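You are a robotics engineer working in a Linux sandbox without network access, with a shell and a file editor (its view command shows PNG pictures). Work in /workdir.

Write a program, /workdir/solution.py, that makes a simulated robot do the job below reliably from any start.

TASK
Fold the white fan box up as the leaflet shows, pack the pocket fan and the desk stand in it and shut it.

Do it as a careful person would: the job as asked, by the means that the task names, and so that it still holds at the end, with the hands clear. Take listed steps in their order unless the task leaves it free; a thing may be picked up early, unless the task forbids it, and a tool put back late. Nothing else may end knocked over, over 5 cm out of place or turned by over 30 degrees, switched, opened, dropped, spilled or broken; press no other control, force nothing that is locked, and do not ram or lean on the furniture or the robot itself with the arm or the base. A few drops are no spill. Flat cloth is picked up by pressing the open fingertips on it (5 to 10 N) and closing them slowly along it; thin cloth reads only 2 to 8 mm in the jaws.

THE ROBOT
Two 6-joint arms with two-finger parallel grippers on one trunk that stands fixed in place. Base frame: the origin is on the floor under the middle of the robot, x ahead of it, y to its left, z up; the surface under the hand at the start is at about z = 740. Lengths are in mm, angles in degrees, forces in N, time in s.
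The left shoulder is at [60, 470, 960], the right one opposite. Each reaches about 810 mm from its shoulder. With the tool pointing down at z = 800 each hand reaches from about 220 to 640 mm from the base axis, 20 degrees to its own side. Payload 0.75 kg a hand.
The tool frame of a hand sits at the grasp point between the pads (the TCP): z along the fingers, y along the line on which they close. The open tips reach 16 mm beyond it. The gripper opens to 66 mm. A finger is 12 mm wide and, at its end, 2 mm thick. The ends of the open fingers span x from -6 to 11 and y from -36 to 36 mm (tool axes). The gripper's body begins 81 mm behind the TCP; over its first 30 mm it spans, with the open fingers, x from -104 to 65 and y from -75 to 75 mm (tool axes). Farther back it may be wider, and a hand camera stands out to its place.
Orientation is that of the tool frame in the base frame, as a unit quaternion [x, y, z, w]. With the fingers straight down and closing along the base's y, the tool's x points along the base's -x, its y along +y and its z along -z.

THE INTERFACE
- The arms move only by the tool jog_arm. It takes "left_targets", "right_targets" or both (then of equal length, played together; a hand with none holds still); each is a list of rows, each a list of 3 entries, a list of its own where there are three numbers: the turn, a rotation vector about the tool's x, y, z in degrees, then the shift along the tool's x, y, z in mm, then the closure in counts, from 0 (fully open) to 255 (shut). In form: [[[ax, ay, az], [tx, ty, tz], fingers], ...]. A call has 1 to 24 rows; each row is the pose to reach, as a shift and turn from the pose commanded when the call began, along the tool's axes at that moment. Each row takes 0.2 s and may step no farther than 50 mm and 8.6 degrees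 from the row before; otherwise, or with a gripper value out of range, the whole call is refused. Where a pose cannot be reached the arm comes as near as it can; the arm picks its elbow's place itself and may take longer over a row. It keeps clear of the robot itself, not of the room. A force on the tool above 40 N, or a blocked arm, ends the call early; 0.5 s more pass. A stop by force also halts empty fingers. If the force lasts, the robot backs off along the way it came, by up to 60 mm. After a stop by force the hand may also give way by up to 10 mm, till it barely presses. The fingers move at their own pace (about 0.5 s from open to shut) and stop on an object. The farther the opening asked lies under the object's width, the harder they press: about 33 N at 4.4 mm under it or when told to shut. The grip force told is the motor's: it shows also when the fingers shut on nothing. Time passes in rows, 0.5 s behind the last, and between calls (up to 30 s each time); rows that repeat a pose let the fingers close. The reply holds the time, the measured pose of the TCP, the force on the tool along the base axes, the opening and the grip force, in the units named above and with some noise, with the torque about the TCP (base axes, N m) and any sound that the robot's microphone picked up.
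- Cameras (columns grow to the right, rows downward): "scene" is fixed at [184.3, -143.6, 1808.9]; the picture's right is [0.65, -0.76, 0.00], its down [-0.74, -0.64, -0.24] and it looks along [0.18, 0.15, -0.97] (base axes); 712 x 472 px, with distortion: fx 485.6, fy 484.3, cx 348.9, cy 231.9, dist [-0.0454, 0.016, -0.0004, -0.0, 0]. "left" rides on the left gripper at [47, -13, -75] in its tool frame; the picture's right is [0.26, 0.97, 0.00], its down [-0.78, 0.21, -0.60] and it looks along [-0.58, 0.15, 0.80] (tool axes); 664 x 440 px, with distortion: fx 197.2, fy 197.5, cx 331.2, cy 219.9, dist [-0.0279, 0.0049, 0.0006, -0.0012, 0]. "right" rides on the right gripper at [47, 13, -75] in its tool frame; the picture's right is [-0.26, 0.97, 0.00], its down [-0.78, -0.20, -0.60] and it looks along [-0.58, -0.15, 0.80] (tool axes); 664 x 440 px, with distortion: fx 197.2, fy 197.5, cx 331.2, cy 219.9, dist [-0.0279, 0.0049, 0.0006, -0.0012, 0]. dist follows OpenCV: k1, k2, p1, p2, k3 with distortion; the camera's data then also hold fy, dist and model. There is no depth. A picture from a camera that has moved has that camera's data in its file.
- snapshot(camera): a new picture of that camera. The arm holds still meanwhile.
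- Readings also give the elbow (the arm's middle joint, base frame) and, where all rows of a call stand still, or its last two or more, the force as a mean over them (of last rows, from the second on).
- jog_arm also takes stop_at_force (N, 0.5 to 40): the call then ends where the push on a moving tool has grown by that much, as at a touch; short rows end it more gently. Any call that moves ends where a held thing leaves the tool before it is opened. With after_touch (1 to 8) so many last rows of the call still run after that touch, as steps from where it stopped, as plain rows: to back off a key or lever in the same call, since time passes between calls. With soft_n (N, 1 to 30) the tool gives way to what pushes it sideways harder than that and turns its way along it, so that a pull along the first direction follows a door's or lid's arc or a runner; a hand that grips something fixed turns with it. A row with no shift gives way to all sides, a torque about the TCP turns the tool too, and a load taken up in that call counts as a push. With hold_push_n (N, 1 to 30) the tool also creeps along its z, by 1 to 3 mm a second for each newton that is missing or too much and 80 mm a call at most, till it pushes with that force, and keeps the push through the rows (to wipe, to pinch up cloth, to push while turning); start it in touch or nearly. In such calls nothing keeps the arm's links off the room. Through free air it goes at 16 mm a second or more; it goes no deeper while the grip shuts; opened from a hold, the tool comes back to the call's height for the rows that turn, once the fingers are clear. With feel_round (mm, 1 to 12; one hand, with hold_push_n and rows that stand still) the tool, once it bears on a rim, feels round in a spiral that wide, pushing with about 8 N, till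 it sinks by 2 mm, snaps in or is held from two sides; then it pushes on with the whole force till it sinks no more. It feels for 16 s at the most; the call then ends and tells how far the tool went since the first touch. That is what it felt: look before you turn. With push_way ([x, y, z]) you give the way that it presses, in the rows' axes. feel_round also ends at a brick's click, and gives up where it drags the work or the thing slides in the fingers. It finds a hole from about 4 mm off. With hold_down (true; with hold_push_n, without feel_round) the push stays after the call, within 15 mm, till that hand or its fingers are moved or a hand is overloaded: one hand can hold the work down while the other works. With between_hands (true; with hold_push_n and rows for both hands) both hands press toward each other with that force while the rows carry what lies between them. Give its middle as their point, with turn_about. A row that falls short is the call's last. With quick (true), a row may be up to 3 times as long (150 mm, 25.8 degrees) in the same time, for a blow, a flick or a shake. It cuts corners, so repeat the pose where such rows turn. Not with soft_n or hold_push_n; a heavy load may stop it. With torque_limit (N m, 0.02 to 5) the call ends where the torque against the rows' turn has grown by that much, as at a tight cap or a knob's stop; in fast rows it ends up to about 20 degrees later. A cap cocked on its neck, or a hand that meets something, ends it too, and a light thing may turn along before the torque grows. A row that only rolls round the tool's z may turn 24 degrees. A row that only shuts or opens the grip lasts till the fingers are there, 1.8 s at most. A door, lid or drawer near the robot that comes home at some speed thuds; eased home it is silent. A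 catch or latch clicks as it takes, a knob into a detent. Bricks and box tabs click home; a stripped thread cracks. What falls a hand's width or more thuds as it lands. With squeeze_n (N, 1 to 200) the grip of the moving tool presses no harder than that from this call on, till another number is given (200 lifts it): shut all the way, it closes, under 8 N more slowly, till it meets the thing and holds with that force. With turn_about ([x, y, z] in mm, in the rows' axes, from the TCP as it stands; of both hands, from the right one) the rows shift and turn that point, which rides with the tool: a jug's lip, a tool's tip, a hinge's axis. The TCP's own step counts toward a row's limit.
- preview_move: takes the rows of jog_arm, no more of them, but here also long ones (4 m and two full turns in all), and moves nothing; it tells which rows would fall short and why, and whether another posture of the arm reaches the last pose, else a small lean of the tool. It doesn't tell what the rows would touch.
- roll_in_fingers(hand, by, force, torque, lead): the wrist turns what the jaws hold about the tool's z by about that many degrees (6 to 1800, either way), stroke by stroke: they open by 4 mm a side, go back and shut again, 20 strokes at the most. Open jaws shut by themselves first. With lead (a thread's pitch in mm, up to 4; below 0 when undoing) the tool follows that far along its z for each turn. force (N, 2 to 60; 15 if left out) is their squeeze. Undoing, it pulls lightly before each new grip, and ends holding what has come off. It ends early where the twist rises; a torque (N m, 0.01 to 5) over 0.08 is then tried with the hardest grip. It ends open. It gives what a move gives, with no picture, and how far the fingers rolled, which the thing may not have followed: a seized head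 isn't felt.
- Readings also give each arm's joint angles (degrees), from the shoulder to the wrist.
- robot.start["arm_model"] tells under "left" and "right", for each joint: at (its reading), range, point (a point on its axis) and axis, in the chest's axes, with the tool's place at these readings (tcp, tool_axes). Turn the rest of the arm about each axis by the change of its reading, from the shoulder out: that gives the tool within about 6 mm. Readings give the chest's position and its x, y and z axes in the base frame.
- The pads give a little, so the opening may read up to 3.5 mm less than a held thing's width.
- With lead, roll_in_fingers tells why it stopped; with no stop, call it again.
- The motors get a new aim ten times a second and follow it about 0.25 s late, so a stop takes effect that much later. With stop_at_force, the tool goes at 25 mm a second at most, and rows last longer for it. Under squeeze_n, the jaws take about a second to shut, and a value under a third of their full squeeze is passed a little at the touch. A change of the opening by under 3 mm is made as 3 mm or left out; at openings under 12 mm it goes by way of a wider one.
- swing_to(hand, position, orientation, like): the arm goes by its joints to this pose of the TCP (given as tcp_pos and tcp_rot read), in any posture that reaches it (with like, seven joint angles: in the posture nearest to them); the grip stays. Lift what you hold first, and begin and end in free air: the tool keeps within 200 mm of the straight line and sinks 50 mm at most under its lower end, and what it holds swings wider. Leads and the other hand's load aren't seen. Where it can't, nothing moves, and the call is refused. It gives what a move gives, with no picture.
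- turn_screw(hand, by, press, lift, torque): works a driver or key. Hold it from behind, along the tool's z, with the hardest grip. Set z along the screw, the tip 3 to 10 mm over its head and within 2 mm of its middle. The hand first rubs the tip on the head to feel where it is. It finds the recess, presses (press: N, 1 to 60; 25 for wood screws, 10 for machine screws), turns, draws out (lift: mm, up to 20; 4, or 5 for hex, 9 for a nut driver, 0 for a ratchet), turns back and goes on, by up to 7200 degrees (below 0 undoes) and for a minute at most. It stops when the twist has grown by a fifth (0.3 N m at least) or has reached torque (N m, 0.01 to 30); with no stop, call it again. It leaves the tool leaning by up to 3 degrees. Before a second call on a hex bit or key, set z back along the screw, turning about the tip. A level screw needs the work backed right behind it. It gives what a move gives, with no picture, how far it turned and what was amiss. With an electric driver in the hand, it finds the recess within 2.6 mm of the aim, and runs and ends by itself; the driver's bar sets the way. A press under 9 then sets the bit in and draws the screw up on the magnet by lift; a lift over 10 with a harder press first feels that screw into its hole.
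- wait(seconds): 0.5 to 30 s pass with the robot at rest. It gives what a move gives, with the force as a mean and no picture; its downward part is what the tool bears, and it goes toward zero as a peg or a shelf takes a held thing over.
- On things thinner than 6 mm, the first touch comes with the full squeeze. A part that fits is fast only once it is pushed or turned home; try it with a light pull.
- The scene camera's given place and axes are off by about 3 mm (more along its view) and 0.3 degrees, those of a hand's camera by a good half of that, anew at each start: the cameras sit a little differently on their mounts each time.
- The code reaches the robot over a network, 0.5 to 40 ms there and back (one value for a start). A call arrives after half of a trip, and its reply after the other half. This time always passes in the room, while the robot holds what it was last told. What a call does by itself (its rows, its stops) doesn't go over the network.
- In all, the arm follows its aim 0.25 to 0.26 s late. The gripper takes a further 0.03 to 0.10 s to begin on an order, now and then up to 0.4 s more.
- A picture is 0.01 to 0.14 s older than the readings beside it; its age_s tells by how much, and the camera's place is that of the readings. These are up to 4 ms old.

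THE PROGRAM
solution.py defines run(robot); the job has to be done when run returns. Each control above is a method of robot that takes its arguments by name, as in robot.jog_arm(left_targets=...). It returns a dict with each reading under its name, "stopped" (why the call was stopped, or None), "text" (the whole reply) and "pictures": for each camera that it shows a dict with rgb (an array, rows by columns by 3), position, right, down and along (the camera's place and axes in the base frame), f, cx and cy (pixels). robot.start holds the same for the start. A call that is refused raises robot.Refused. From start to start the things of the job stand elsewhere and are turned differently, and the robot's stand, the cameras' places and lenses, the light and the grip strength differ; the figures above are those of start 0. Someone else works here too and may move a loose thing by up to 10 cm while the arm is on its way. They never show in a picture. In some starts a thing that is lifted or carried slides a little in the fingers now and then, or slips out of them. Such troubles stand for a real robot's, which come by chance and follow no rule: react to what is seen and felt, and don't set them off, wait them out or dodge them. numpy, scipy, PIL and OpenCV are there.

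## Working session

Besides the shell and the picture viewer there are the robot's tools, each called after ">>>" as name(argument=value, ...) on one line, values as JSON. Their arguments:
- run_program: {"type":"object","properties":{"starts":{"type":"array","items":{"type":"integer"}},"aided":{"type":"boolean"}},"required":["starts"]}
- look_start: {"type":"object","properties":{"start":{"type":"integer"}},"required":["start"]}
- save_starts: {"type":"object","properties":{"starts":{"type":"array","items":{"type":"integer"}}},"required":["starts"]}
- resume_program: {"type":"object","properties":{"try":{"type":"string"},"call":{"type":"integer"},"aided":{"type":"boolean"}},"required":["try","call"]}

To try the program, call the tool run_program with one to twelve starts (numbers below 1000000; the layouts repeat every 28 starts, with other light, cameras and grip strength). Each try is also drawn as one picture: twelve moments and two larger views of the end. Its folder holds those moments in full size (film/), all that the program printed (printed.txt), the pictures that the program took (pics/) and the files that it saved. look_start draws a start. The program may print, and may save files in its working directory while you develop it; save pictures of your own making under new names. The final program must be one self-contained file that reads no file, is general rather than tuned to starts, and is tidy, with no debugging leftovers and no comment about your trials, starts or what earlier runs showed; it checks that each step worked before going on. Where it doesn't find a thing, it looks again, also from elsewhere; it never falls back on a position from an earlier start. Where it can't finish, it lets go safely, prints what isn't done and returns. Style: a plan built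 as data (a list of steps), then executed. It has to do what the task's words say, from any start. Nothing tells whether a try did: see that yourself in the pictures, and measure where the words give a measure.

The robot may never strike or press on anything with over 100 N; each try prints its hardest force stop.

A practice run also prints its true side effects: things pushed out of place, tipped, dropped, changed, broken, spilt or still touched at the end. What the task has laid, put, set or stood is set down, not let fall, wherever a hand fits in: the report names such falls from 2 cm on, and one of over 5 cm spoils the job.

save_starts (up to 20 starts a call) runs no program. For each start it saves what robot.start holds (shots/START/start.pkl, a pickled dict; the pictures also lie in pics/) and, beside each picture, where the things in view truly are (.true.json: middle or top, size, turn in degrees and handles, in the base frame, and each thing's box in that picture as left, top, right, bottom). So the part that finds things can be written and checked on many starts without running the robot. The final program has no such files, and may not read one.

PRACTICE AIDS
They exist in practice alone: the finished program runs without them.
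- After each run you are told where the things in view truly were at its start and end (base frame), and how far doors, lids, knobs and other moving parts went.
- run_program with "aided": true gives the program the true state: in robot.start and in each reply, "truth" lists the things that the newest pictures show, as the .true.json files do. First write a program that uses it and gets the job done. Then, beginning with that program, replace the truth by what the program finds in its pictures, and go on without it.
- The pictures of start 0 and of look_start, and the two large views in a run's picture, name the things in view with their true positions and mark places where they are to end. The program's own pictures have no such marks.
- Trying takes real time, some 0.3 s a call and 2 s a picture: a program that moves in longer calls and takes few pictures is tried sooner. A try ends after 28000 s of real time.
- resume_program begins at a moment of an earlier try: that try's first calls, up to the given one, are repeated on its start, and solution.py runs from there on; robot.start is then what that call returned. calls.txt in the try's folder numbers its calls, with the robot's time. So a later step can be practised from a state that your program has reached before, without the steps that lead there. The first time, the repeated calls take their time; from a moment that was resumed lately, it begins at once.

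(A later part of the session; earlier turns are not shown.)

>>> run_program(starts=[196,197,198,199,200,201,202,203,204,205], aided=true)

```text
start 196: the program ran to its end; ended at 990 s after 652 calls; force stops 0; side effects: none; picture: runs/119_start196/film.png
truly, at the start (base frame, mm): white fan box middle [358.0, 27.0, 741.0], turned 155.0 degrees; pocket fan middle [408.0, 374.0, 751.0], turned -42.0 degrees; white fan box inside top [357.0, 25.0, 743.0], turned 155.0 degrees; desk stand middle [502.0, -345.0, 748.0], turned -103.0 degrees; white fan box lid middle [284.0, -133.0, 741.0], turned to -0.0 degrees (shut 90.0, open 0.0); white fan box lid flap middle [250.0, -207.0, 741.0], turned to -0.0 degrees (shut 90.0, open 0.0); white fan box back wall middle [320.0, -56.0, 741.0], turned to -0.0 degrees (shut 90.0, open 0.0); white fan box front wall middle [396.0, 109.0, 741.0], turned to -0.0 degrees (shut 90.0, open 0.0); white fan box right front ear middle [257.0, 173.0, 741.0], turned to -0.0 degrees (shut 90.0, open 0.0); white fan box left lid wing middle [411.0, -196.0, 741.0], turned to 0.0 degrees (shut 90.0, open 0.0); white fan box wall top middle [408.0, 136.0, 741.0], turned to -0.0 degrees (shut 90.0, open 0.0); white fan box inner wall middle [421.0, 163.0, 741.0], turned to -0.0 degrees (shut 90.0, open 0.0); white fan box right side middle [219.0, 91.0, 741.0], turned to 0.0 degrees (shut 90.0, open 0.0); white fan box left back ear middle [459.0, -119.0, 741.0], turned to 0.0 degrees (shut 90.0, open 0.0); white fan box right back ear middle [181.0, 9.0, 741.0], turned to 0.0 degrees (shut 90.0, open 0.0); white fan box left side middle [497.0, -38.0, 741.0], turned to 0.0 degrees (shut 90.0, open 0.0)
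truly, at the end (base frame, mm): white fan box middle [406.0, 32.0, 741.0], turned -169.0 degrees; white fan box wall top middle [394.0, 92.0, 795.0], turned to 90.0 degrees (shut 90.0, open 0.0); white fan box front wall middle [393.0, 95.0, 768.0], turned to 89.5 degrees (shut 90.0, open 0.0); white fan box inner wall middle [395.0, 88.0, 769.0], turned to 89.2 degrees (shut 90.0, open 0.0); white fan box lid flap middle [396.0, 84.0, 766.0], turned to 84.4 degrees (shut 90.0, open 0.0); white fan box right back ear middle [323.0, -47.0, 768.0], turned to 89.5 degrees (shut 90.0, open 0.0); white fan box lid middle [407.0, 25.0, 791.0], turned to 95.4 degrees (shut 90.0, open 0.0); white fan box back wall middle [419.0, -32.0, 768.0], turned to 87.8 degrees (shut 90.0, open 0.0); white fan box right side middle [282.0, 7.0, 768.0], turned to 89.8 degrees (shut 90.0, open 0.0); white fan box right lid wing middle [289.0, 4.0, 772.0], turned to 96.0 degrees (shut 90.0, open 0.0)
truly, parts that move: white fan box lid turns from 90 (shut) to 0 (open) degrees: -0 at the start, -0.3 to 95.4 on the way, 95.4 at the end; white fan box lid flap turns from 90 (shut) to 0 (open) degrees: -0 at the start, -0 to 117.1 on the way, 84.4 at the end; white fan box back wall turns from 90 (shut) to 0 (open) degrees: -0 at the start, -0.1 to 90.5 on the way, 87.8 at the end; white fan box front wall turns from 90 (shut) to 0 (open) degrees: -0 at the start, -0.1 to 90.6 on the way, 89.5 at the end; white fan box right front ear turns from 90 (shut) to 0 (open) degrees: -0 at the start, -27.8 to 151.6 on the way, 89.6 at the end; white fan box left lid wing turns from 90 (shut) to 0 (open) degrees: 0 at the start, 0 to 172 on the way, 99.5 at the end; white fan box wall top turns from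 90 (shut) to 0 (open) degrees: -0 at the start, -0.6 to 94.1 on the way, 90 at the end; white fan box inner wall turns from 90 (shut) to 0 (open) degrees: -0 at the start, -0 to 126.6 on the way, 89.2 at the end

start 197: the program ran to its end; ended at 1092 s after 711 calls; force stops 0; side effects: none; picture: runs/119_start197/film.png
truly, at the start (base frame, mm): white fan box middle [415.0, -42.0, 741.0], turned 178.0 degrees; pocket fan middle [498.0, 366.0, 751.0], turned 101.0 degrees; white fan box inside top [415.0, -43.0, 743.0], turned 178.0 degrees; desk stand middle [467.0, -378.0, 748.0], turned 8.0 degrees; white fan box inner wall middle [419.0, 108.0, 741.0], turned to -0.0 degrees (shut 90.0, open 0.0); white fan box right front ear middle [265.0, 53.0, 741.0], turned to -0.0 degrees (shut 90.0, open 0.0); white fan box wall top middle [418.0, 79.0, 741.0], turned to -0.0 degrees (shut 90.0, open 0.0); white fan box lid middle [410.0, -218.0, 741.0], turned to -0.0 degrees (shut 90.0, open 0.0); white fan box front wall middle [418.0, 49.0, 741.0], turned to -0.0 degrees (shut 90.0, open 0.0); white fan box back wall middle [412.0, -132.0, 741.0], turned to -0.0 degrees (shut 90.0, open 0.0); white fan box right lid wing middle [268.0, -217.0, 741.0], turned to 0.0 degrees (shut 90.0, open 0.0); white fan box lid flap middle [407.0, -299.0, 741.0], turned to -0.0 degrees (shut 90.0, open 0.0); white fan box right back ear middle [259.0, -127.0, 741.0], turned to 0.0 degrees (shut 90.0, open 0.0); white fan box right side middle [262.0, -37.0, 741.0], turned to 0.0 degrees (shut 90.0, open 0.0); white fan box left lid wing middle [551.0, -225.0, 741.0], turned to 0.0 degrees (shut 90.0, open 0.0); white fan box left back ear middle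 [565.0, -136.0, 741.0], turned to 0.0 degrees (shut 90.0, open 0.0)
truly, at the end (base frame, mm): white fan box middle [400.0, 32.0, 741.0], turned -169.0 degrees; white fan box wall top middle [388.0, 92.0, 795.0], turned to 90.1 degrees (shut 90.0, open 0.0); white fan box front wall middle [388.0, 95.0, 768.0], turned to 89.5 degrees (shut 90.0, open 0.0); white fan box inner wall middle [389.0, 88.0, 769.0], turned to 89.1 degrees (shut 90.0, open 0.0); white fan box lid flap middle [390.0, 83.0, 766.0], turned to 84.4 degrees (shut 90.0, open 0.0); white fan box right back ear middle [316.0, -47.0, 768.0], turned to 89.5 degrees (shut 90.0, open 0.0); white fan box lid middle [401.0, 25.0, 791.0], turned to 95.4 degrees (shut 90.0, open 0.0); white fan box back wall middle [412.0, -32.0, 768.0], turned to 87.8 degrees (shut 90.0, open 0.0); white fan box right side middle [276.0, 8.0, 768.0], turned to 89.8 degrees (shut 90.0, open 0.0)
truly, parts that move: white fan box inner wall turns from 90 (shut) to 0 (open) degrees: -0 at the start, -0 to 126.5 on the way, 89.1 at the end; white fan box right front ear turns from 90 (shut) to 0 (open) degrees: -0 at the start, -24.8 to 149.5 on the way, 89.6 at the end; white fan box wall top turns from 90 (shut) to 0 (open) degrees: -0 at the start, -0.1 to 94.1 on the way, 90.1 at the end; white fan box lid turns from 90 (shut) to 0 (open) degrees: -0 at the start, -0.1 to 95.4 on the way, 95.4 at the end; white fan box front wall turns from 90 (shut) to 0 (open) degrees: -0 at the start, -0.1 to 90.6 on the way, 89.5 at the end; white fan box back wall turns from 90 (shut) to 0 (open) degrees: -0 at the start, -0.2 to 90.5 on the way, 87.8 at the end; white fan box right lid wing turns from 90 (shut) to 0 (open)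 degrees: 0 at the start, 0 to 168.5 on the way, 94.6 at the end; white fan box lid flap turns from 90 (shut) to 0 (open) degrees: -0 at the start, -0 to 117.2 on the way, 84.4 at the end

start 198: the program ran to its end; ended at 1099 s after 715 calls; force stops 0; side effects: none; picture: runs/119_start198/film.png
truly, at the start (base frame, mm): white fan box middle [375.0, -26.0, 741.0], turned -167.0 degrees; pocket fan middle [323.0, 261.0, 751.0], turned -120.0 degrees; white fan box inside top [376.0, -28.0, 743.0], turned -167.0 degrees; desk stand middle [458.0, -394.0, 748.0], turned 88.0 degrees; white fan box inner wall middle [340.0, 120.0, 741.0], turned to -0.0 degrees (shut 90.0, open 0.0); white fan box wall top middle [347.0, 91.0, 741.0], turned to -0.0 degrees (shut 90.0, open 0.0); white fan box front wall middle [354.0, 62.0, 741.0], turned to -0.0 degrees (shut 90.0, open 0.0); white fan box right lid wing middle [279.0, -233.0, 741.0], turned to 0.0 degrees (shut 90.0, open 0.0); white fan box lid middle [416.0, -197.0, 741.0], turned to -0.0 degrees (shut 90.0, open 0.0); white fan box lid flap middle [435.0, -276.0, 741.0], turned to -0.0 degrees (shut 90.0, open 0.0); white fan box back wall middle [396.0, -114.0, 741.0], turned to -0.0 degrees (shut 90.0, open 0.0); white fan box right back ear middle [247.0, -149.0, 741.0], turned to 0.0 degrees (shut 90.0, open 0.0); white fan box right front ear middle [205.0, 26.0, 741.0], turned to -0.0 degrees (shut 90.0, open 0.0); white fan box left front ear middle [503.0, 97.0, 741.0], turned to -0.0 degrees (shut 90.0, open 0.0); white fan box right side middle [226.0, -62.0, 741.0], turned to 0.0 degrees (shut 90.0, open 0.0); white fan box left side middle [524.0, 10.0, 741.0],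 turned to 0.0 degrees (shut 90.0, open 0.0)
truly, at the end (base frame, mm): white fan box middle [403.0, 27.0, 741.0], turned -170.0 degrees; white fan box wall top middle [393.0, 87.0, 795.0], turned to 89.9 degrees (shut 90.0, open 0.0); white fan box front wall middle [392.0, 90.0, 768.0], turned to 89.5 degrees (shut 90.0, open 0.0); white fan box inner wall middle [393.0, 83.0, 769.0], turned to 89.3 degrees (shut 90.0, open 0.0); white fan box right back ear middle [318.0, -50.0, 768.0], turned to 89.5 degrees (shut 90.0, open 0.0); white fan box lid middle [405.0, 20.0, 791.0], turned to 95.4 degrees (shut 90.0, open 0.0); white fan box back wall middle [415.0, -37.0, 768.0], turned to 87.8 degrees (shut 90.0, open 0.0); white fan box right side middle [279.0, 5.0, 768.0], turned to 89.8 degrees (shut 90.0, open 0.0); white fan box right lid wing middle [285.0, 1.0, 772.0], turned to 93.3 degrees (shut 90.0, open 0.0)
truly, parts that move: white fan box inner wall turns from 90 (shut) to 0 (open) degrees: -0 at the start, -0 to 130.1 on the way, 89.3 at the end; white fan box wall top turns from 90 (shut) to 0 (open) degrees: -0 at the start, -0 to 94 on the way, 89.9 at the end; white fan box front wall turns from 90 (shut) to 0 (open) degrees: -0 at the start, -0.1 to 90.6 on the way, 89.5 at the end; white fan box right lid wing turns from 90 (shut) to 0 (open) degrees: 0 at the start, 0 to 167.4 on the way, 93.3 at the end; white fan box lid turns from 90 (shut) to 0 (open) degrees: -0 at the start, -0.1 to 95.4 on the way, 95.4 at the end; white fan box lid flap turns from 90 (shut) to 0 (open) degrees: -0 at the start, -0 to 115.8 on the way, 84.3 at the end; white fan box back wall turns from 90 (shut) to 0 (open) degrees: -0 at the start, -0.3 to 90.6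 on the way, 87.8 at the end; white fan box right back ear turns from 90 (shut) to 0 (open) degrees: 0 at the start, -25.4 to 161.7 on the way, 89.5 at the end

start 199: the program ran to its end; ended at 1028 s after 687 calls; force stops 0; side effects: none; picture: runs/119_start199/film.png
truly, at the start (base frame, mm): white fan box middle [313.0, -4.0, 741.0], turned 173.0 degrees; pocket fan middle [412.0, 351.0, 751.0], turned -97.0 degrees; white fan box inside top [313.0, -5.0, 743.0], turned 173.0 degrees; desk stand middle [410.0, -344.0, 748.0], turned -180.0 degrees; white fan box left lid wing middle [432.0, -199.0, 741.0], turned to 0.0 degrees (shut 90.0, open 0.0); white fan box lid middle [291.0, -179.0, 741.0], turned to -0.0 degrees (shut 90.0, open 0.0); white fan box lid flap middle [282.0, -259.0, 741.0], turned to -0.0 degrees (shut 90.0, open 0.0); white fan box left back ear middle [454.0, -112.0, 741.0], turned to 0.0 degrees (shut 90.0, open 0.0); white fan box back wall middle [302.0, -94.0, 741.0], turned to -0.0 degrees (shut 90.0, open 0.0); white fan box inner wall middle [331.0, 145.0, 741.0], turned to -0.0 degrees (shut 90.0, open 0.0); white fan box left side middle [465.0, -22.0, 741.0], turned to 0.0 degrees (shut 90.0, open 0.0); white fan box wall top middle [328.0, 116.0, 741.0], turned to -0.0 degrees (shut 90.0, open 0.0); white fan box front wall middle [324.0, 86.0, 741.0], turned to -0.0 degrees (shut 90.0, open 0.0); white fan box right front ear middle [172.0, 104.0, 741.0], turned to -0.0 degrees (shut 90.0, open 0.0); leaflet middle [662.0, -98.0, 873.0], turned -91.0 degrees; white fan box left front ear middle [476.0, 67.0, 741.0], turned to -0.0 degrees (shut 90.0, open 0.0)
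truly, at the end (base frame, mm): white fan box middle [397.0, 32.0, 741.0], turned -169.0 degrees; white fan box wall top middle [385.0, 92.0, 795.0], turned to 89.8 degrees (shut 90.0, open 0.0); white fan box front wall middle [385.0, 96.0, 768.0], turned to 89.5 degrees (shut 90.0, open 0.0); white fan box inner wall middle [386.0, 89.0, 769.0], turned to 89.5 degrees (shut 90.0, open 0.0); white fan box lid flap middle [387.0, 84.0, 766.0], turned to 84.3 degrees (shut 90.0, open 0.0); white fan box right back ear middle [313.0, -46.0, 768.0], turned to 89.5 degrees (shut 90.0, open 0.0); white fan box lid middle [398.0, 25.0, 791.0], turned to 95.4 degrees (shut 90.0, open 0.0); white fan box back wall middle [409.0, -32.0, 768.0], turned to 87.8 degrees (shut 90.0, open 0.0); white fan box right side middle [272.0, 9.0, 768.0], turned to 89.8 degrees (shut 90.0, open 0.0); white fan box right lid wing middle [279.0, 5.0, 772.0], turned to 94.5 degrees (shut 90.0, open 0.0)
truly, parts that move: white fan box left lid wing turns from 90 (shut) to 0 (open) degrees: 0 at the start, 0 to 168.1 on the way, 96.5 at the end; white fan box lid turns from 90 (shut) to 0 (open) degrees: -0 at the start, -0.1 to 95.4 on the way, 95.4 at the end; white fan box lid flap turns from 90 (shut) to 0 (open) degrees: -0 at the start, -0 to 116.7 on the way, 84.3 at the end; white fan box left back ear turns from 90 (shut) to 0 (open) degrees: 0 at the start, -31.3 to 161.4 on the way, 89.5 at the end; white fan box back wall turns from 90 (shut) to 0 (open) degrees: -0 at the start, -0.1 to 90.6 on the way, 87.8 at the end; white fan box inner wall turns from 90 (shut) to 0 (open) degrees: -0 at the start, -0 to 135 on the way, 89.5 at the end; white fan box left side turns from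 90 (shut) to 0 (open) degrees: 0 at the start, 0 to 147.7 on the way, 89.8 at the end; white fan box wall top turns from 90 (shut) to 0 (open) degrees: -0 at the start, -0.8 to 94 on the way, 89.8 at the end

start 200: the program ran to its end; ended at 980 s after 647 calls; force stops 0; side effects: none; picture: runs/119_start200/film.png
truly, at the start (base frame, mm): white fan box middle [406.0, 70.0, 741.0], turned 172.0 degrees; pocket fan middle [342.0, 328.0, 751.0], turned 158.0 degrees; white fan box inside top [406.0, 68.0, 743.0], turned 172.0 degrees; desk stand middle [384.0, -337.0, 748.0], turned 35.0 degrees; white fan box lid middle [383.0, -105.0, 741.0], turned to -0.0 degrees (shut 90.0, open 0.0); white fan box lid flap middle [373.0, -185.0, 741.0], turned to -0.0 degrees (shut 90.0, open 0.0); white fan box right lid wing middle [243.0, -89.0, 741.0], turned to 0.0 degrees (shut 90.0, open 0.0); white fan box back wall middle [395.0, -20.0, 741.0], turned to -0.0 degrees (shut 90.0, open 0.0); white fan box right back ear middle [243.0, 1.0, 741.0], turned to 0.0 degrees (shut 90.0, open 0.0); white fan box left lid wing middle [523.0, -126.0, 741.0], turned to 0.0 degrees (shut 90.0, open 0.0); white fan box right front ear middle [267.0, 179.0, 741.0], turned to -0.0 degrees (shut 90.0, open 0.0); white fan box right side middle [255.0, 90.0, 741.0], turned to 0.0 degrees (shut 90.0, open 0.0); white fan box front wall middle [418.0, 160.0, 741.0], turned to -0.0 degrees (shut 90.0, open 0.0); white fan box wall top middle [422.0, 189.0, 741.0], turned to -0.0 degrees (shut 90.0, open 0.0); white fan box inner wall middle [426.0, 219.0, 741.0], turned to -0.0 degrees (shut 90.0, open 0.0); white fan box left back ear middle [546.0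, -39.0, 741.0], turned to 0.0 degrees (shut 90.0, open 0.0)
truly, at the end (base frame, mm): white fan box middle [402.0, 55.0, 741.0], turned -169.0 degrees; white fan box wall top middle [390.0, 115.0, 794.0], turned to 91.7 degrees (shut 90.0, open 0.0); white fan box front wall middle [389.0, 118.0, 768.0], turned to 89.5 degrees (shut 90.0, open 0.0); white fan box inner wall middle [391.0, 111.0, 768.0], turned to 87.5 degrees (shut 90.0, open 0.0); white fan box lid middle [403.0, 48.0, 791.0], turned to 95.4 degrees (shut 90.0, open 0.0); white fan box right side middle [278.0, 31.0, 768.0], turned to 89.8 degrees (shut 90.0, open 0.0); white fan box right lid wing middle [285.0, 27.0, 772.0], turned to 96.1 degrees (shut 90.0, open 0.0); white fan box right back ear middle [318.0, -23.0, 768.0], turned to 89.5 degrees (shut 90.0, open 0.0); white fan box left side middle [526.0, 80.0, 768.0], turned to 89.8 degrees (shut 90.0, open 0.0)
truly, parts that move: white fan box lid turns from 90 (shut) to 0 (open) degrees: -0 at the start, -0.1 to 95.4 on the way, 95.4 at the end; white fan box lid flap turns from 90 (shut) to 0 (open) degrees: -0 at the start, -0 to 111.8 on the way, 84.3 at the end; white fan box right lid wing turns from 90 (shut) to 0 (open) degrees: 0 at the start, 0 to 170.9 on the way, 96.1 at the end; white fan box back wall turns from 90 (shut) to 0 (open) degrees: -0 at the start, -0 to 90.6 on the way, 87.8 at the end; white fan box right back ear turns from 90 (shut) to 0 (open) degrees: 0 at the start, -22.5 to 158.5 on the way, 89.5 at the end; white fan box left lid wing turns from 90 (shut) to 0 (open) degrees: 0 at the start, 0 to 172 on the way, 98.4 at the end; white fan box right front ear turns from 90 (shut) to 0 (open) degrees: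 -0 at the start, -22.5 to 149.7 on the way, 89.6 at the end; white fan box right side turns from 90 (shut) to 0 (open) degrees: 0 at the start, 0 to 144.3 on the way, 89.8 at the end

start 201: the program ran to its end; ended at 1614 s after 1000 calls; force stops 0; side effects: none; picture: runs/119_start201/film.png
truly, at the start (base frame, mm): white fan box middle [393.0, 70.0, 741.0], turned 172.0 degrees; pocket fan middle [554.0, 352.0, 751.0], turned 129.0 degrees; white fan box inside top [393.0, 69.0, 743.0], turned 172.0 degrees; desk stand middle [405.0, -326.0, 748.0], turned -73.0 degrees; white fan box inner wall middle [412.0, 219.0, 741.0], turned to -0.0 degrees (shut 90.0, open 0.0); white fan box wall top middle [409.0, 190.0, 741.0], turned to -0.0 degrees (shut 90.0, open 0.0); white fan box front wall middle [405.0, 160.0, 741.0], turned to -0.0 degrees (shut 90.0, open 0.0); white fan box right front ear middle [253.0, 180.0, 741.0], turned to -0.0 degrees (shut 90.0, open 0.0); white fan box right lid wing middle [229.0, -89.0, 741.0], turned to 0.0 degrees (shut 90.0, open 0.0); white fan box right back ear middle [229.0, 1.0, 741.0], turned to 0.0 degrees (shut 90.0, open 0.0); white fan box right side middle [241.0, 91.0, 741.0], turned to 0.0 degrees (shut 90.0, open 0.0); white fan box lid middle [370.0, -104.0, 741.0], turned to -0.0 degrees (shut 90.0, open 0.0); white fan box back wall middle [381.0, -20.0, 741.0], turned to -0.0 degrees (shut 90.0, open 0.0); white fan box lid flap middle [359.0, -185.0, 741.0], turned to -0.0 degrees (shut 90.0, open 0.0); white fan box left front ear middle [556.0, 140.0, 741.0], turned to -0.0 degrees (shut 90.0, open 0.0); white fan box left side middle [545.0, 50.0, 741.0], turned to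 0.0 degrees (shut 90.0, open 0.0)
truly, at the end (base frame, mm): white fan box middle [413.0, 27.0, 741.0], turned -170.0 degrees; white fan box wall top middle [403.0, 87.0, 795.0], turned to 85.7 degrees (shut 90.0, open 0.0); white fan box front wall middle [402.0, 90.0, 768.0], turned to 89.5 degrees (shut 90.0, open 0.0); white fan box inner wall middle [404.0, 83.0, 769.0], turned to 93.5 degrees (shut 90.0, open 0.0); white fan box lid flap middle [404.0, 79.0, 766.0], turned to 84.4 degrees (shut 90.0, open 0.0); white fan box right back ear middle [328.0, -50.0, 768.0], turned to 89.6 degrees (shut 90.0, open 0.0); white fan box back wall middle [425.0, -37.0, 768.0], turned to 87.8 degrees (shut 90.0, open 0.0); white fan box lid middle [415.0, 20.0, 791.0], turned to 95.4 degrees (shut 90.0, open 0.0)
truly, parts that move: white fan box inner wall turns from 90 (shut) to 0 (open) degrees: -0 at the start, -0 to 127.4 on the way, 93.5 at the end; white fan box wall top turns from 90 (shut) to 0 (open) degrees: -0 at the start, -1.1 to 88.2 on the way, 85.7 at the end; white fan box front wall turns from 90 (shut) to 0 (open) degrees: -0 at the start, -0.1 to 90.6 on the way, 89.5 at the end; white fan box right front ear turns from 90 (shut) to 0 (open) degrees: -0 at the start, -22 to 150.8 on the way, 89.6 at the end; white fan box right lid wing turns from 90 (shut) to 0 (open) degrees: 0 at the start, 0 to 171.9 on the way, 96.8 at the end; white fan box right back ear turns from 90 (shut) to 0 (open) degrees: 0 at the start, -21.9 to 159.1 on the way, 89.6 at the end; white fan box right side turns from 90 (shut) to 0 (open) degrees: 0 at the start, 0 to 144.1 on the way, 89.8 at the end; white fan box lid turns from 90 (shut) to 0 (open) degrees: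 -0 at the start, -0.1 to 95.4 on the way, 95.4 at the end

start 202: the program ran to its end; ended at 1092 s after 711 calls; force stops 0; side effects: none; picture: runs/119_start202/film.png
truly, at the start (base frame, mm): white fan box middle [390.0, 84.0, 741.0], turned -176.0 degrees; pocket fan middle [424.0, 479.0, 751.0], turned 21.0 degrees; white fan box inside top [390.0, 82.0, 743.0], turned -176.0 degrees; desk stand middle [328.0, -264.0, 748.0], turned -4.0 degrees; white fan box lid middle [401.0, -92.0, 741.0], turned to -0.0 degrees (shut 90.0, open 0.0); white fan box back wall middle [396.0, -7.0, 741.0], turned to -0.0 degrees (shut 90.0, open 0.0); white fan box inner wall middle [381.0, 233.0, 741.0], turned to -0.0 degrees (shut 90.0, open 0.0); white fan box right lid wing middle [260.0, -104.0, 741.0], turned to 0.0 degrees (shut 90.0, open 0.0); white fan box wall top middle [382.0, 204.0, 741.0], turned to -0.0 degrees (shut 90.0, open 0.0); white fan box right back ear middle [243.0, -16.0, 741.0], turned to 0.0 degrees (shut 90.0, open 0.0); white fan box lid flap middle [406.0, -173.0, 741.0], turned to -0.0 degrees (shut 90.0, open 0.0); white fan box front wall middle [384.0, 174.0, 741.0], turned to -0.0 degrees (shut 90.0, open 0.0); white fan box right side middle [237.0, 74.0, 741.0], turned to 0.0 degrees (shut 90.0, open 0.0); white fan box left lid wing middle [543.0, -86.0, 741.0], turned to 0.0 degrees (shut 90.0, open 0.0); white fan box left front ear middle [537.0, 183.0, 741.0], turned to -0.0 degrees (shut 90.0, open 0.0); white fan box left back ear middle [548.0, 4.0, 741.0], turned to 0.0 degrees (shut 90.0, open 0.0)
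truly, at the end (base frame, mm): white fan box middle [408.0, 29.0, 741.0], turned -172.0 degrees; white fan box wall top middle [399.0, 89.0, 795.0], turned to 90.2 degrees (shut 90.0, open 0.0); white fan box front wall middle [399.0, 92.0, 768.0], turned to 89.5 degrees (shut 90.0, open 0.0); white fan box inner wall middle [400.0, 85.0, 769.0], turned to 89.1 degrees (shut 90.0, open 0.0); white fan box lid flap middle [400.0, 81.0, 766.0], turned to 84.4 degrees (shut 90.0, open 0.0); white fan box right back ear middle [321.0, -46.0, 768.0], turned to 89.5 degrees (shut 90.0, open 0.0); white fan box back wall middle [417.0, -36.0, 768.0], turned to 87.8 degrees (shut 90.0, open 0.0); white fan box lid middle [409.0, 22.0, 791.0], turned to 95.4 degrees (shut 90.0, open 0.0); white fan box right side middle [283.0, 10.0, 768.0], turned to 89.8 degrees (shut 90.0, open 0.0); white fan box right lid wing middle [291.0, 6.0, 772.0], turned to 97.9 degrees (shut 90.0, open 0.0)
truly, parts that move: white fan box lid turns from 90 (shut) to 0 (open) degrees: -0 at the start, -0.1 to 95.4 on the way, 95.4 at the end; white fan box back wall turns from 90 (shut) to 0 (open) degrees: -0 at the start, -0.2 to 90.5 on the way, 87.8 at the end; white fan box inner wall turns from 90 (shut) to 0 (open) degrees: -0 at the start, -0 to 127.2 on the way, 89.1 at the end; white fan box right lid wing turns from 90 (shut) to 0 (open) degrees: 0 at the start, 0 to 170 on the way, 97.9 at the end; white fan box wall top turns from 90 (shut) to 0 (open) degrees: -0 at the start, -0.1 to 94.1 on the way, 90.2 at the end; white fan box right back ear turns from 90 (shut) to 0 (open) degrees: 0 at the start, -24.1 to 158.2 on the way, 89.5 at the end; white fan box lid flap turns from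 90 (shut) to 0 (open) degrees: -0 at the start, -0 to 115.9 on the way, 84.4 at the end; white fan box front wall turns from 90 (shut) to 0 (open) degrees: -0 at the start, -0.1 to 90.6 on the way, 89.5 at the end

start 203: the program ran to its end; ended at 1001 s after 663 calls; force stops 0; side effects: none; picture: runs/119_start203/film.png
truly, at the start (base frame, mm): white fan box middle [398.0, 30.0, 741.0], turned 155.0 degrees; pocket fan middle [339.0, 436.0, 751.0], turned 62.0 degrees; white fan box inside top [397.0, 29.0, 743.0], turned 155.0 degrees; desk stand middle [518.0, -313.0, 748.0], turned -59.0 degrees; white fan box inner wall middle [460.0, 166.0, 741.0], turned to -0.0 degrees (shut 90.0, open 0.0); white fan box lid middle [324.0, -130.0, 741.0], turned to -0.0 degrees (shut 90.0, open 0.0); white fan box wall top middle [448.0, 140.0, 741.0], turned to -0.0 degrees (shut 90.0, open 0.0); white fan box back wall middle [360.0, -52.0, 741.0], turned to -0.0 degrees (shut 90.0, open 0.0); white fan box lid flap middle [290.0, -204.0, 741.0], turned to -0.0 degrees (shut 90.0, open 0.0); white fan box front wall middle [435.0, 113.0, 741.0], turned to -0.0 degrees (shut 90.0, open 0.0); white fan box right front ear middle [296.0, 176.0, 741.0], turned to -0.0 degrees (shut 90.0, open 0.0); white fan box left lid wing middle [452.0, -192.0, 741.0], turned to 0.0 degrees (shut 90.0, open 0.0); white fan box right lid wing middle [194.0, -74.0, 741.0], turned to 0.0 degrees (shut 90.0, open 0.0); white fan box left back ear middle [499.0, -116.0, 741.0], turned to 0.0 degrees (shut 90.0, open 0.0); white fan box right back ear middle [221.0, 12.0, 741.0], turned to 0.0 degrees (shut 90.0, open 0.0); white fan box left side middle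 [537.0, -34.0, 741.0], turned to 0.0 degrees (shut 90.0, open 0.0)
truly, at the end (base frame, mm): white fan box middle [405.0, 35.0, 741.0], turned -169.0 degrees; white fan box wall top middle [393.0, 95.0, 795.0], turned to 89.6 degrees (shut 90.0, open 0.0); white fan box front wall middle [393.0, 98.0, 768.0], turned to 89.5 degrees (shut 90.0, open 0.0); white fan box inner wall middle [394.0, 91.0, 769.0], turned to 89.6 degrees (shut 90.0, open 0.0); white fan box lid flap middle [395.0, 87.0, 766.0], turned to 84.4 degrees (shut 90.0, open 0.0); white fan box right back ear middle [322.0, -44.0, 768.0], turned to 89.5 degrees (shut 90.0, open 0.0); white fan box lid middle [407.0, 28.0, 791.0], turned to 95.4 degrees (shut 90.0, open 0.0); white fan box back wall middle [418.0, -29.0, 768.0], turned to 87.8 degrees (shut 90.0, open 0.0); white fan box right side middle [281.0, 10.0, 768.0], turned to 89.8 degrees (shut 90.0, open 0.0); white fan box right lid wing middle [289.0, 7.0, 772.0], turned to 98.4 degrees (shut 90.0, open 0.0)
truly, parts that move: white fan box inner wall turns from 90 (shut) to 0 (open) degrees: -0 at the start, -0 to 131.6 on the way, 89.6 at the end; white fan box lid turns from 90 (shut) to 0 (open) degrees: -0 at the start, -0.3 to 95.4 on the way, 95.4 at the end; white fan box wall top turns from 90 (shut) to 0 (open) degrees: -0 at the start, -0.7 to 94 on the way, 89.6 at the end; white fan box back wall turns from 90 (shut) to 0 (open) degrees: -0 at the start, -0.1 to 90.6 on the way, 87.8 at the end; white fan box lid flap turns from 90 (shut) to 0 (open) degrees: -0 at the start, -0 to 116.4 on the way, 84.4 at the end; white fan box front wall turns from 90 (shut) to 0 (open) degrees: -0 at the start, -0.1 to 90.6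 on the way, 89.5 at the end; white fan box right front ear turns from 90 (shut) to 0 (open) degrees: -0 at the start, -27.9 to 150.3 on the way, 89.6 at the end; white fan box left lid wing turns from 90 (shut) to 0 (open) degrees: 0 at the start, 0 to 172 on the way, 98.8 at the end

start 204: the program ran to its end; ended at 1106 s after 722 calls; force stops 0; side effects: none; picture: runs/119_start204/film.png
truly, at the start (base frame, mm): white fan box middle [402.0, -69.0, 741.0], turned -172.0 degrees; pocket fan middle [485.0, 255.0, 751.0], turned -135.0 degrees; white fan box inside top [402.0, -70.0, 743.0], turned -172.0 degrees; desk stand middle [445.0, -427.0, 748.0], turned -100.0 degrees; white fan box back wall middle [414.0, -159.0, 741.0], turned to -0.0 degrees (shut 90.0, open 0.0); white fan box lid middle [426.0, -243.0, 741.0], turned to -0.0 degrees (shut 90.0, open 0.0); white fan box right lid wing middle [286.0, -265.0, 741.0], turned to 0.0 degrees (shut 90.0, open 0.0); white fan box right back ear middle [262.0, -178.0, 741.0], turned to 0.0 degrees (shut 90.0, open 0.0); white fan box lid flap middle [437.0, -324.0, 741.0], turned to -0.0 degrees (shut 90.0, open 0.0); white fan box right side middle [250.0, -89.0, 741.0], turned to 0.0 degrees (shut 90.0, open 0.0); white fan box left lid wing middle [566.0, -227.0, 741.0], turned to 0.0 degrees (shut 90.0, open 0.0); white fan box left back ear middle [566.0, -137.0, 741.0], turned to 0.0 degrees (shut 90.0, open 0.0); white fan box right front ear middle [238.0, 0.0, 741.0], turned to -0.0 degrees (shut 90.0, open 0.0); white fan box inner wall middle [382.0, 80.0, 741.0], turned to -0.0 degrees (shut 90.0, open 0.0); white fan box front wall middle [390.0, 21.0, 741.0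], turned to -0.0 degrees (shut 90.0, open 0.0); white fan box wall top middle [386.0, 51.0, 741.0], turned to -0.0 degrees (shut 90.0, open 0.0)
truly, at the end (base frame, mm): white fan box middle [399.0, 30.0, 741.0], turned -168.0 degrees; white fan box wall top middle [387.0, 90.0, 795.0], turned to 89.7 degrees (shut 90.0, open 0.0); white fan box front wall middle [386.0, 93.0, 768.0], turned to 89.5 degrees (shut 90.0, open 0.0); white fan box inner wall middle [387.0, 86.0, 769.0], turned to 89.5 degrees (shut 90.0, open 0.0); white fan box right back ear middle [316.0, -49.0, 768.0], turned to 89.5 degrees (shut 90.0, open 0.0); white fan box lid middle [400.0, 23.0, 791.0], turned to 95.4 degrees (shut 90.0, open 0.0); white fan box back wall middle [412.0, -34.0, 768.0], turned to 87.8 degrees (shut 90.0, open 0.0); white fan box right side middle [275.0, 4.0, 768.0], turned to 89.8 degrees (shut 90.0, open 0.0); white fan box right lid wing middle [283.0, 1.0, 772.0], turned to 96.9 degrees (shut 90.0, open 0.0)
truly, parts that move: white fan box back wall turns from 90 (shut) to 0 (open) degrees: -0 at the start, -0.1 to 90.5 on the way, 87.8 at the end; white fan box lid turns from 90 (shut) to 0 (open) degrees: -0 at the start, -0.3 to 95.4 on the way, 95.4 at the end; white fan box right lid wing turns from 90 (shut) to 0 (open) degrees: 0 at the start, 0 to 168.6 on the way, 96.9 at the end; white fan box right back ear turns from 90 (shut) to 0 (open) degrees: 0 at the start, -20.1 to 157.9 on the way, 89.5 at the end; white fan box lid flap turns from 90 (shut) to 0 (open) degrees: -0 at the start, -0 to 116.7 on the way, 84.3 at the end; white fan box right side turns from 90 (shut) to 0 (open) degrees: 0 at the start, 0 to 143.4 on the way, 89.8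 at the end; white fan box left lid wing turns from 90 (shut) to 0 (open) degrees: 0 at the start, 0 to 169.7 on the way, 97 at the end; white fan box left back ear turns from 90 (shut) to 0 (open) degrees: 0 at the start, -25.5 to 161 on the way, 89.5 at the end

start 205: the program ran to its end; ended at 1050 s after 686 calls; force stops 0; side effects: none; picture: runs/119_start205/film.png
truly, at the start (base frame, mm): white fan box middle [360.0, 101.0, 741.0], turned 172.0 degrees; pocket fan middle [337.0, 494.0, 751.0], turned -70.0 degrees; white fan box inside top [360.0, 99.0, 743.0], turned 172.0 degrees; desk stand middle [287.0, -283.0, 748.0], turned 5.0 degrees; white fan box lid middle [335.0, -73.0, 741.0], turned to -0.0 degrees (shut 90.0, open 0.0); white fan box right lid wing middle [195.0, -57.0, 741.0], turned to 0.0 degrees (shut 90.0, open 0.0); white fan box back wall middle [347.0, 11.0, 741.0], turned to -0.0 degrees (shut 90.0, open 0.0); white fan box lid flap middle [324.0, -154.0, 741.0], turned to -0.0 degrees (shut 90.0, open 0.0); white fan box right back ear middle [196.0, 33.0, 741.0], turned to 0.0 degrees (shut 90.0, open 0.0); white fan box inner wall middle [381.0, 250.0, 741.0], turned to -0.0 degrees (shut 90.0, open 0.0); white fan box wall top middle [377.0, 221.0, 741.0], turned to -0.0 degrees (shut 90.0, open 0.0); white fan box right side middle [208.0, 122.0, 741.0], turned to 0.0 degrees (shut 90.0, open 0.0); white fan box front wall middle [373.0, 191.0, 741.0], turned to -0.0 degrees (shut 90.0, open 0.0); white fan box left lid wing middle [475.0, -96.0, 741.0], turned to 0.0 degrees (shut 90.0, open 0.0); white fan box left back ear middle [499.0, -9.0, 741.0], turned to 0.0 degrees (shut 90.0,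 open 0.0); white fan box right front ear middle [221.0, 212.0, 741.0], turned to -0.0 degrees (shut 90.0, open 0.0)
truly, at the end (base frame, mm): white fan box middle [402.0, 27.0, 741.0], turned -170.0 degrees; white fan box wall top middle [392.0, 87.0, 795.0], turned to 90.0 degrees (shut 90.0, open 0.0); white fan box front wall middle [391.0, 90.0, 768.0], turned to 89.5 degrees (shut 90.0, open 0.0); white fan box inner wall middle [393.0, 83.0, 769.0], turned to 89.2 degrees (shut 90.0, open 0.0); white fan box lid flap middle [393.0, 79.0, 766.0], turned to 84.3 degrees (shut 90.0, open 0.0); white fan box right back ear middle [317.0, -50.0, 768.0], turned to 89.8 degrees (shut 90.0, open 0.0); white fan box lid middle [403.0, 20.0, 791.0], turned to 95.4 degrees (shut 90.0, open 0.0); white fan box back wall middle [413.0, -37.0, 768.0], turned to 87.8 degrees (shut 90.0, open 0.0); white fan box right side middle [277.0, 5.0, 768.0], turned to 89.8 degrees (shut 90.0, open 0.0)
truly, parts that move: white fan box lid turns from 90 (shut) to 0 (open) degrees: -0 at the start, -0 to 95.4 on the way, 95.4 at the end; white fan box right lid wing turns from 90 (shut) to 0 (open) degrees: 0 at the start, 0 to 169.8 on the way, 92.2 at the end; white fan box back wall turns from 90 (shut) to 0 (open) degrees: -0 at the start, -0.2 to 90.6 on the way, 87.8 at the end; white fan box lid flap turns from 90 (shut) to 0 (open) degrees: -0 at the start, -0 to 117 on the way, 84.3 at the end; white fan box right back ear turns from 90 (shut) to 0 (open) degrees: 0 at the start, -24.7 to 160.6 on the way, 89.8 at the end; white fan box inner wall turns from 90 (shut) to 0 (open) degrees: -0 at the start, -0 to 133.1 on the way, 89.2 at the end; white fan box wall top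 turns from 90 (shut) to 0 (open) degrees: -0 at the start, -0.1 to 94.1 on the way, 90 at the end; white fan box right side turns from 90 (shut) to 0 (open) degrees: 0 at the start, 0 to 145.2 on the way, 89.8 at the end
```

```bash
cd /workdir; ls; wc -l src/*.py; dev/s 119 | cut -c1-260 | head -120
```

```text
dev
pics
runs
shots
solution.py
src
start0
   96 src/p1_geometry.py
  142 src/p2_blank.py
  250 src/p3_vision.py
  280 src/p4_arms.py
  179 src/p5_job.py
  668 src/p6_handling.py
   89 src/p7_plan.py
 1704 total
## 119_start196 DONE 0@0 1@39 2@43 3@96 4@149 5@178 6@196 7@214 8@233 9@248 10@263 11@302 12@325 13@347 14@395 15@432 16@480 17@526 18@553 19@580 20@601
## 119_start197 DONE 0@0 1@39 2@43 3@107 4@161 5@190 6@208 7@227 8@245 9@260 10@275 11@317 12@340 13@362 14@410 15@449 16@496 17@574 18@611 19@639 20@660
   [10] 293 !! trouble pinch_up:126 stopped in row 7 (left hand): the held thing left the tool; the commanded pose is now the measured one
## 119_start198 DONE 0@0 1@39 2@60 3@113 4@187 5@218 6@236 7@256 8@277 9@292 10@292 11@330 12@353 13@375 14@439 15@474 16@523 17@586 18@615 19@643 20@664
## 119_start199 DONE 0@0 1@39 2@43 3@96 4@148 5@178 6@197 7@217 8@236 9@251 10@266 11@307 12@330 13@378 14@425 15@462 16@510 17@557 18@586 19@615 20@636
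## 119_start200 DONE 0@0 1@39 2@43 3@96 4@149 5@178 6@196 7@216 8@234 9@249 10@264 11@301 12@324 13@346 14@394 15@427 16@476 17@521 18@548 19@575 20@596
## 119_start201 DONE 0@0 1@39 2@43 3@97 4@152 5@181 6@200 7@220 8@239 9@254 10@269 11@307 12@330 13@404 14@451 15@487 16@535 17@871 18@900 19@928 20@949
   [16] 606 !! trouble fold_panel:219 the flap did not come up from the table
   [16] 685 !! trouble fold_panel:219 the flap did not come up from the table
   [16] 767 !! trouble fold_panel:219 the flap did not come up from the table
## 119_start202 DONE 0@0 1@39 2@61 3@130 4@185 5@214 6@232 7@252 8@270 9@285 10@300 11@341 12@364 13@386 14@433 15@469 16@517 17@581 18@610 19@639 20@660
## 119_start203 DONE 0@0 1@39 2@43 3@104 4@156 5@187 6@205 7@225 8@243 9@258 10@273 11@312 12@335 13@357 14@405 15@439 16@489 17@536 18@562 19@591 20@612
## 119_start204 DONE 0@0 1@39 2@61 3@122 4@176 5@207 6@225 7@243 8@261 9@276 10@291 11@329 12@352 13@400 14@449 15@485 16@533 17@596 18@622 19@650 20@671
## 119_start205 DONE 0@0 1@39 2@61 3@114 4@169 5@198 6@218 7@237 8@258 9@273 10@288 11@329 12@352 13@374 14@422 15@459 16@508 17@555 18@585 19@614 20@635
```

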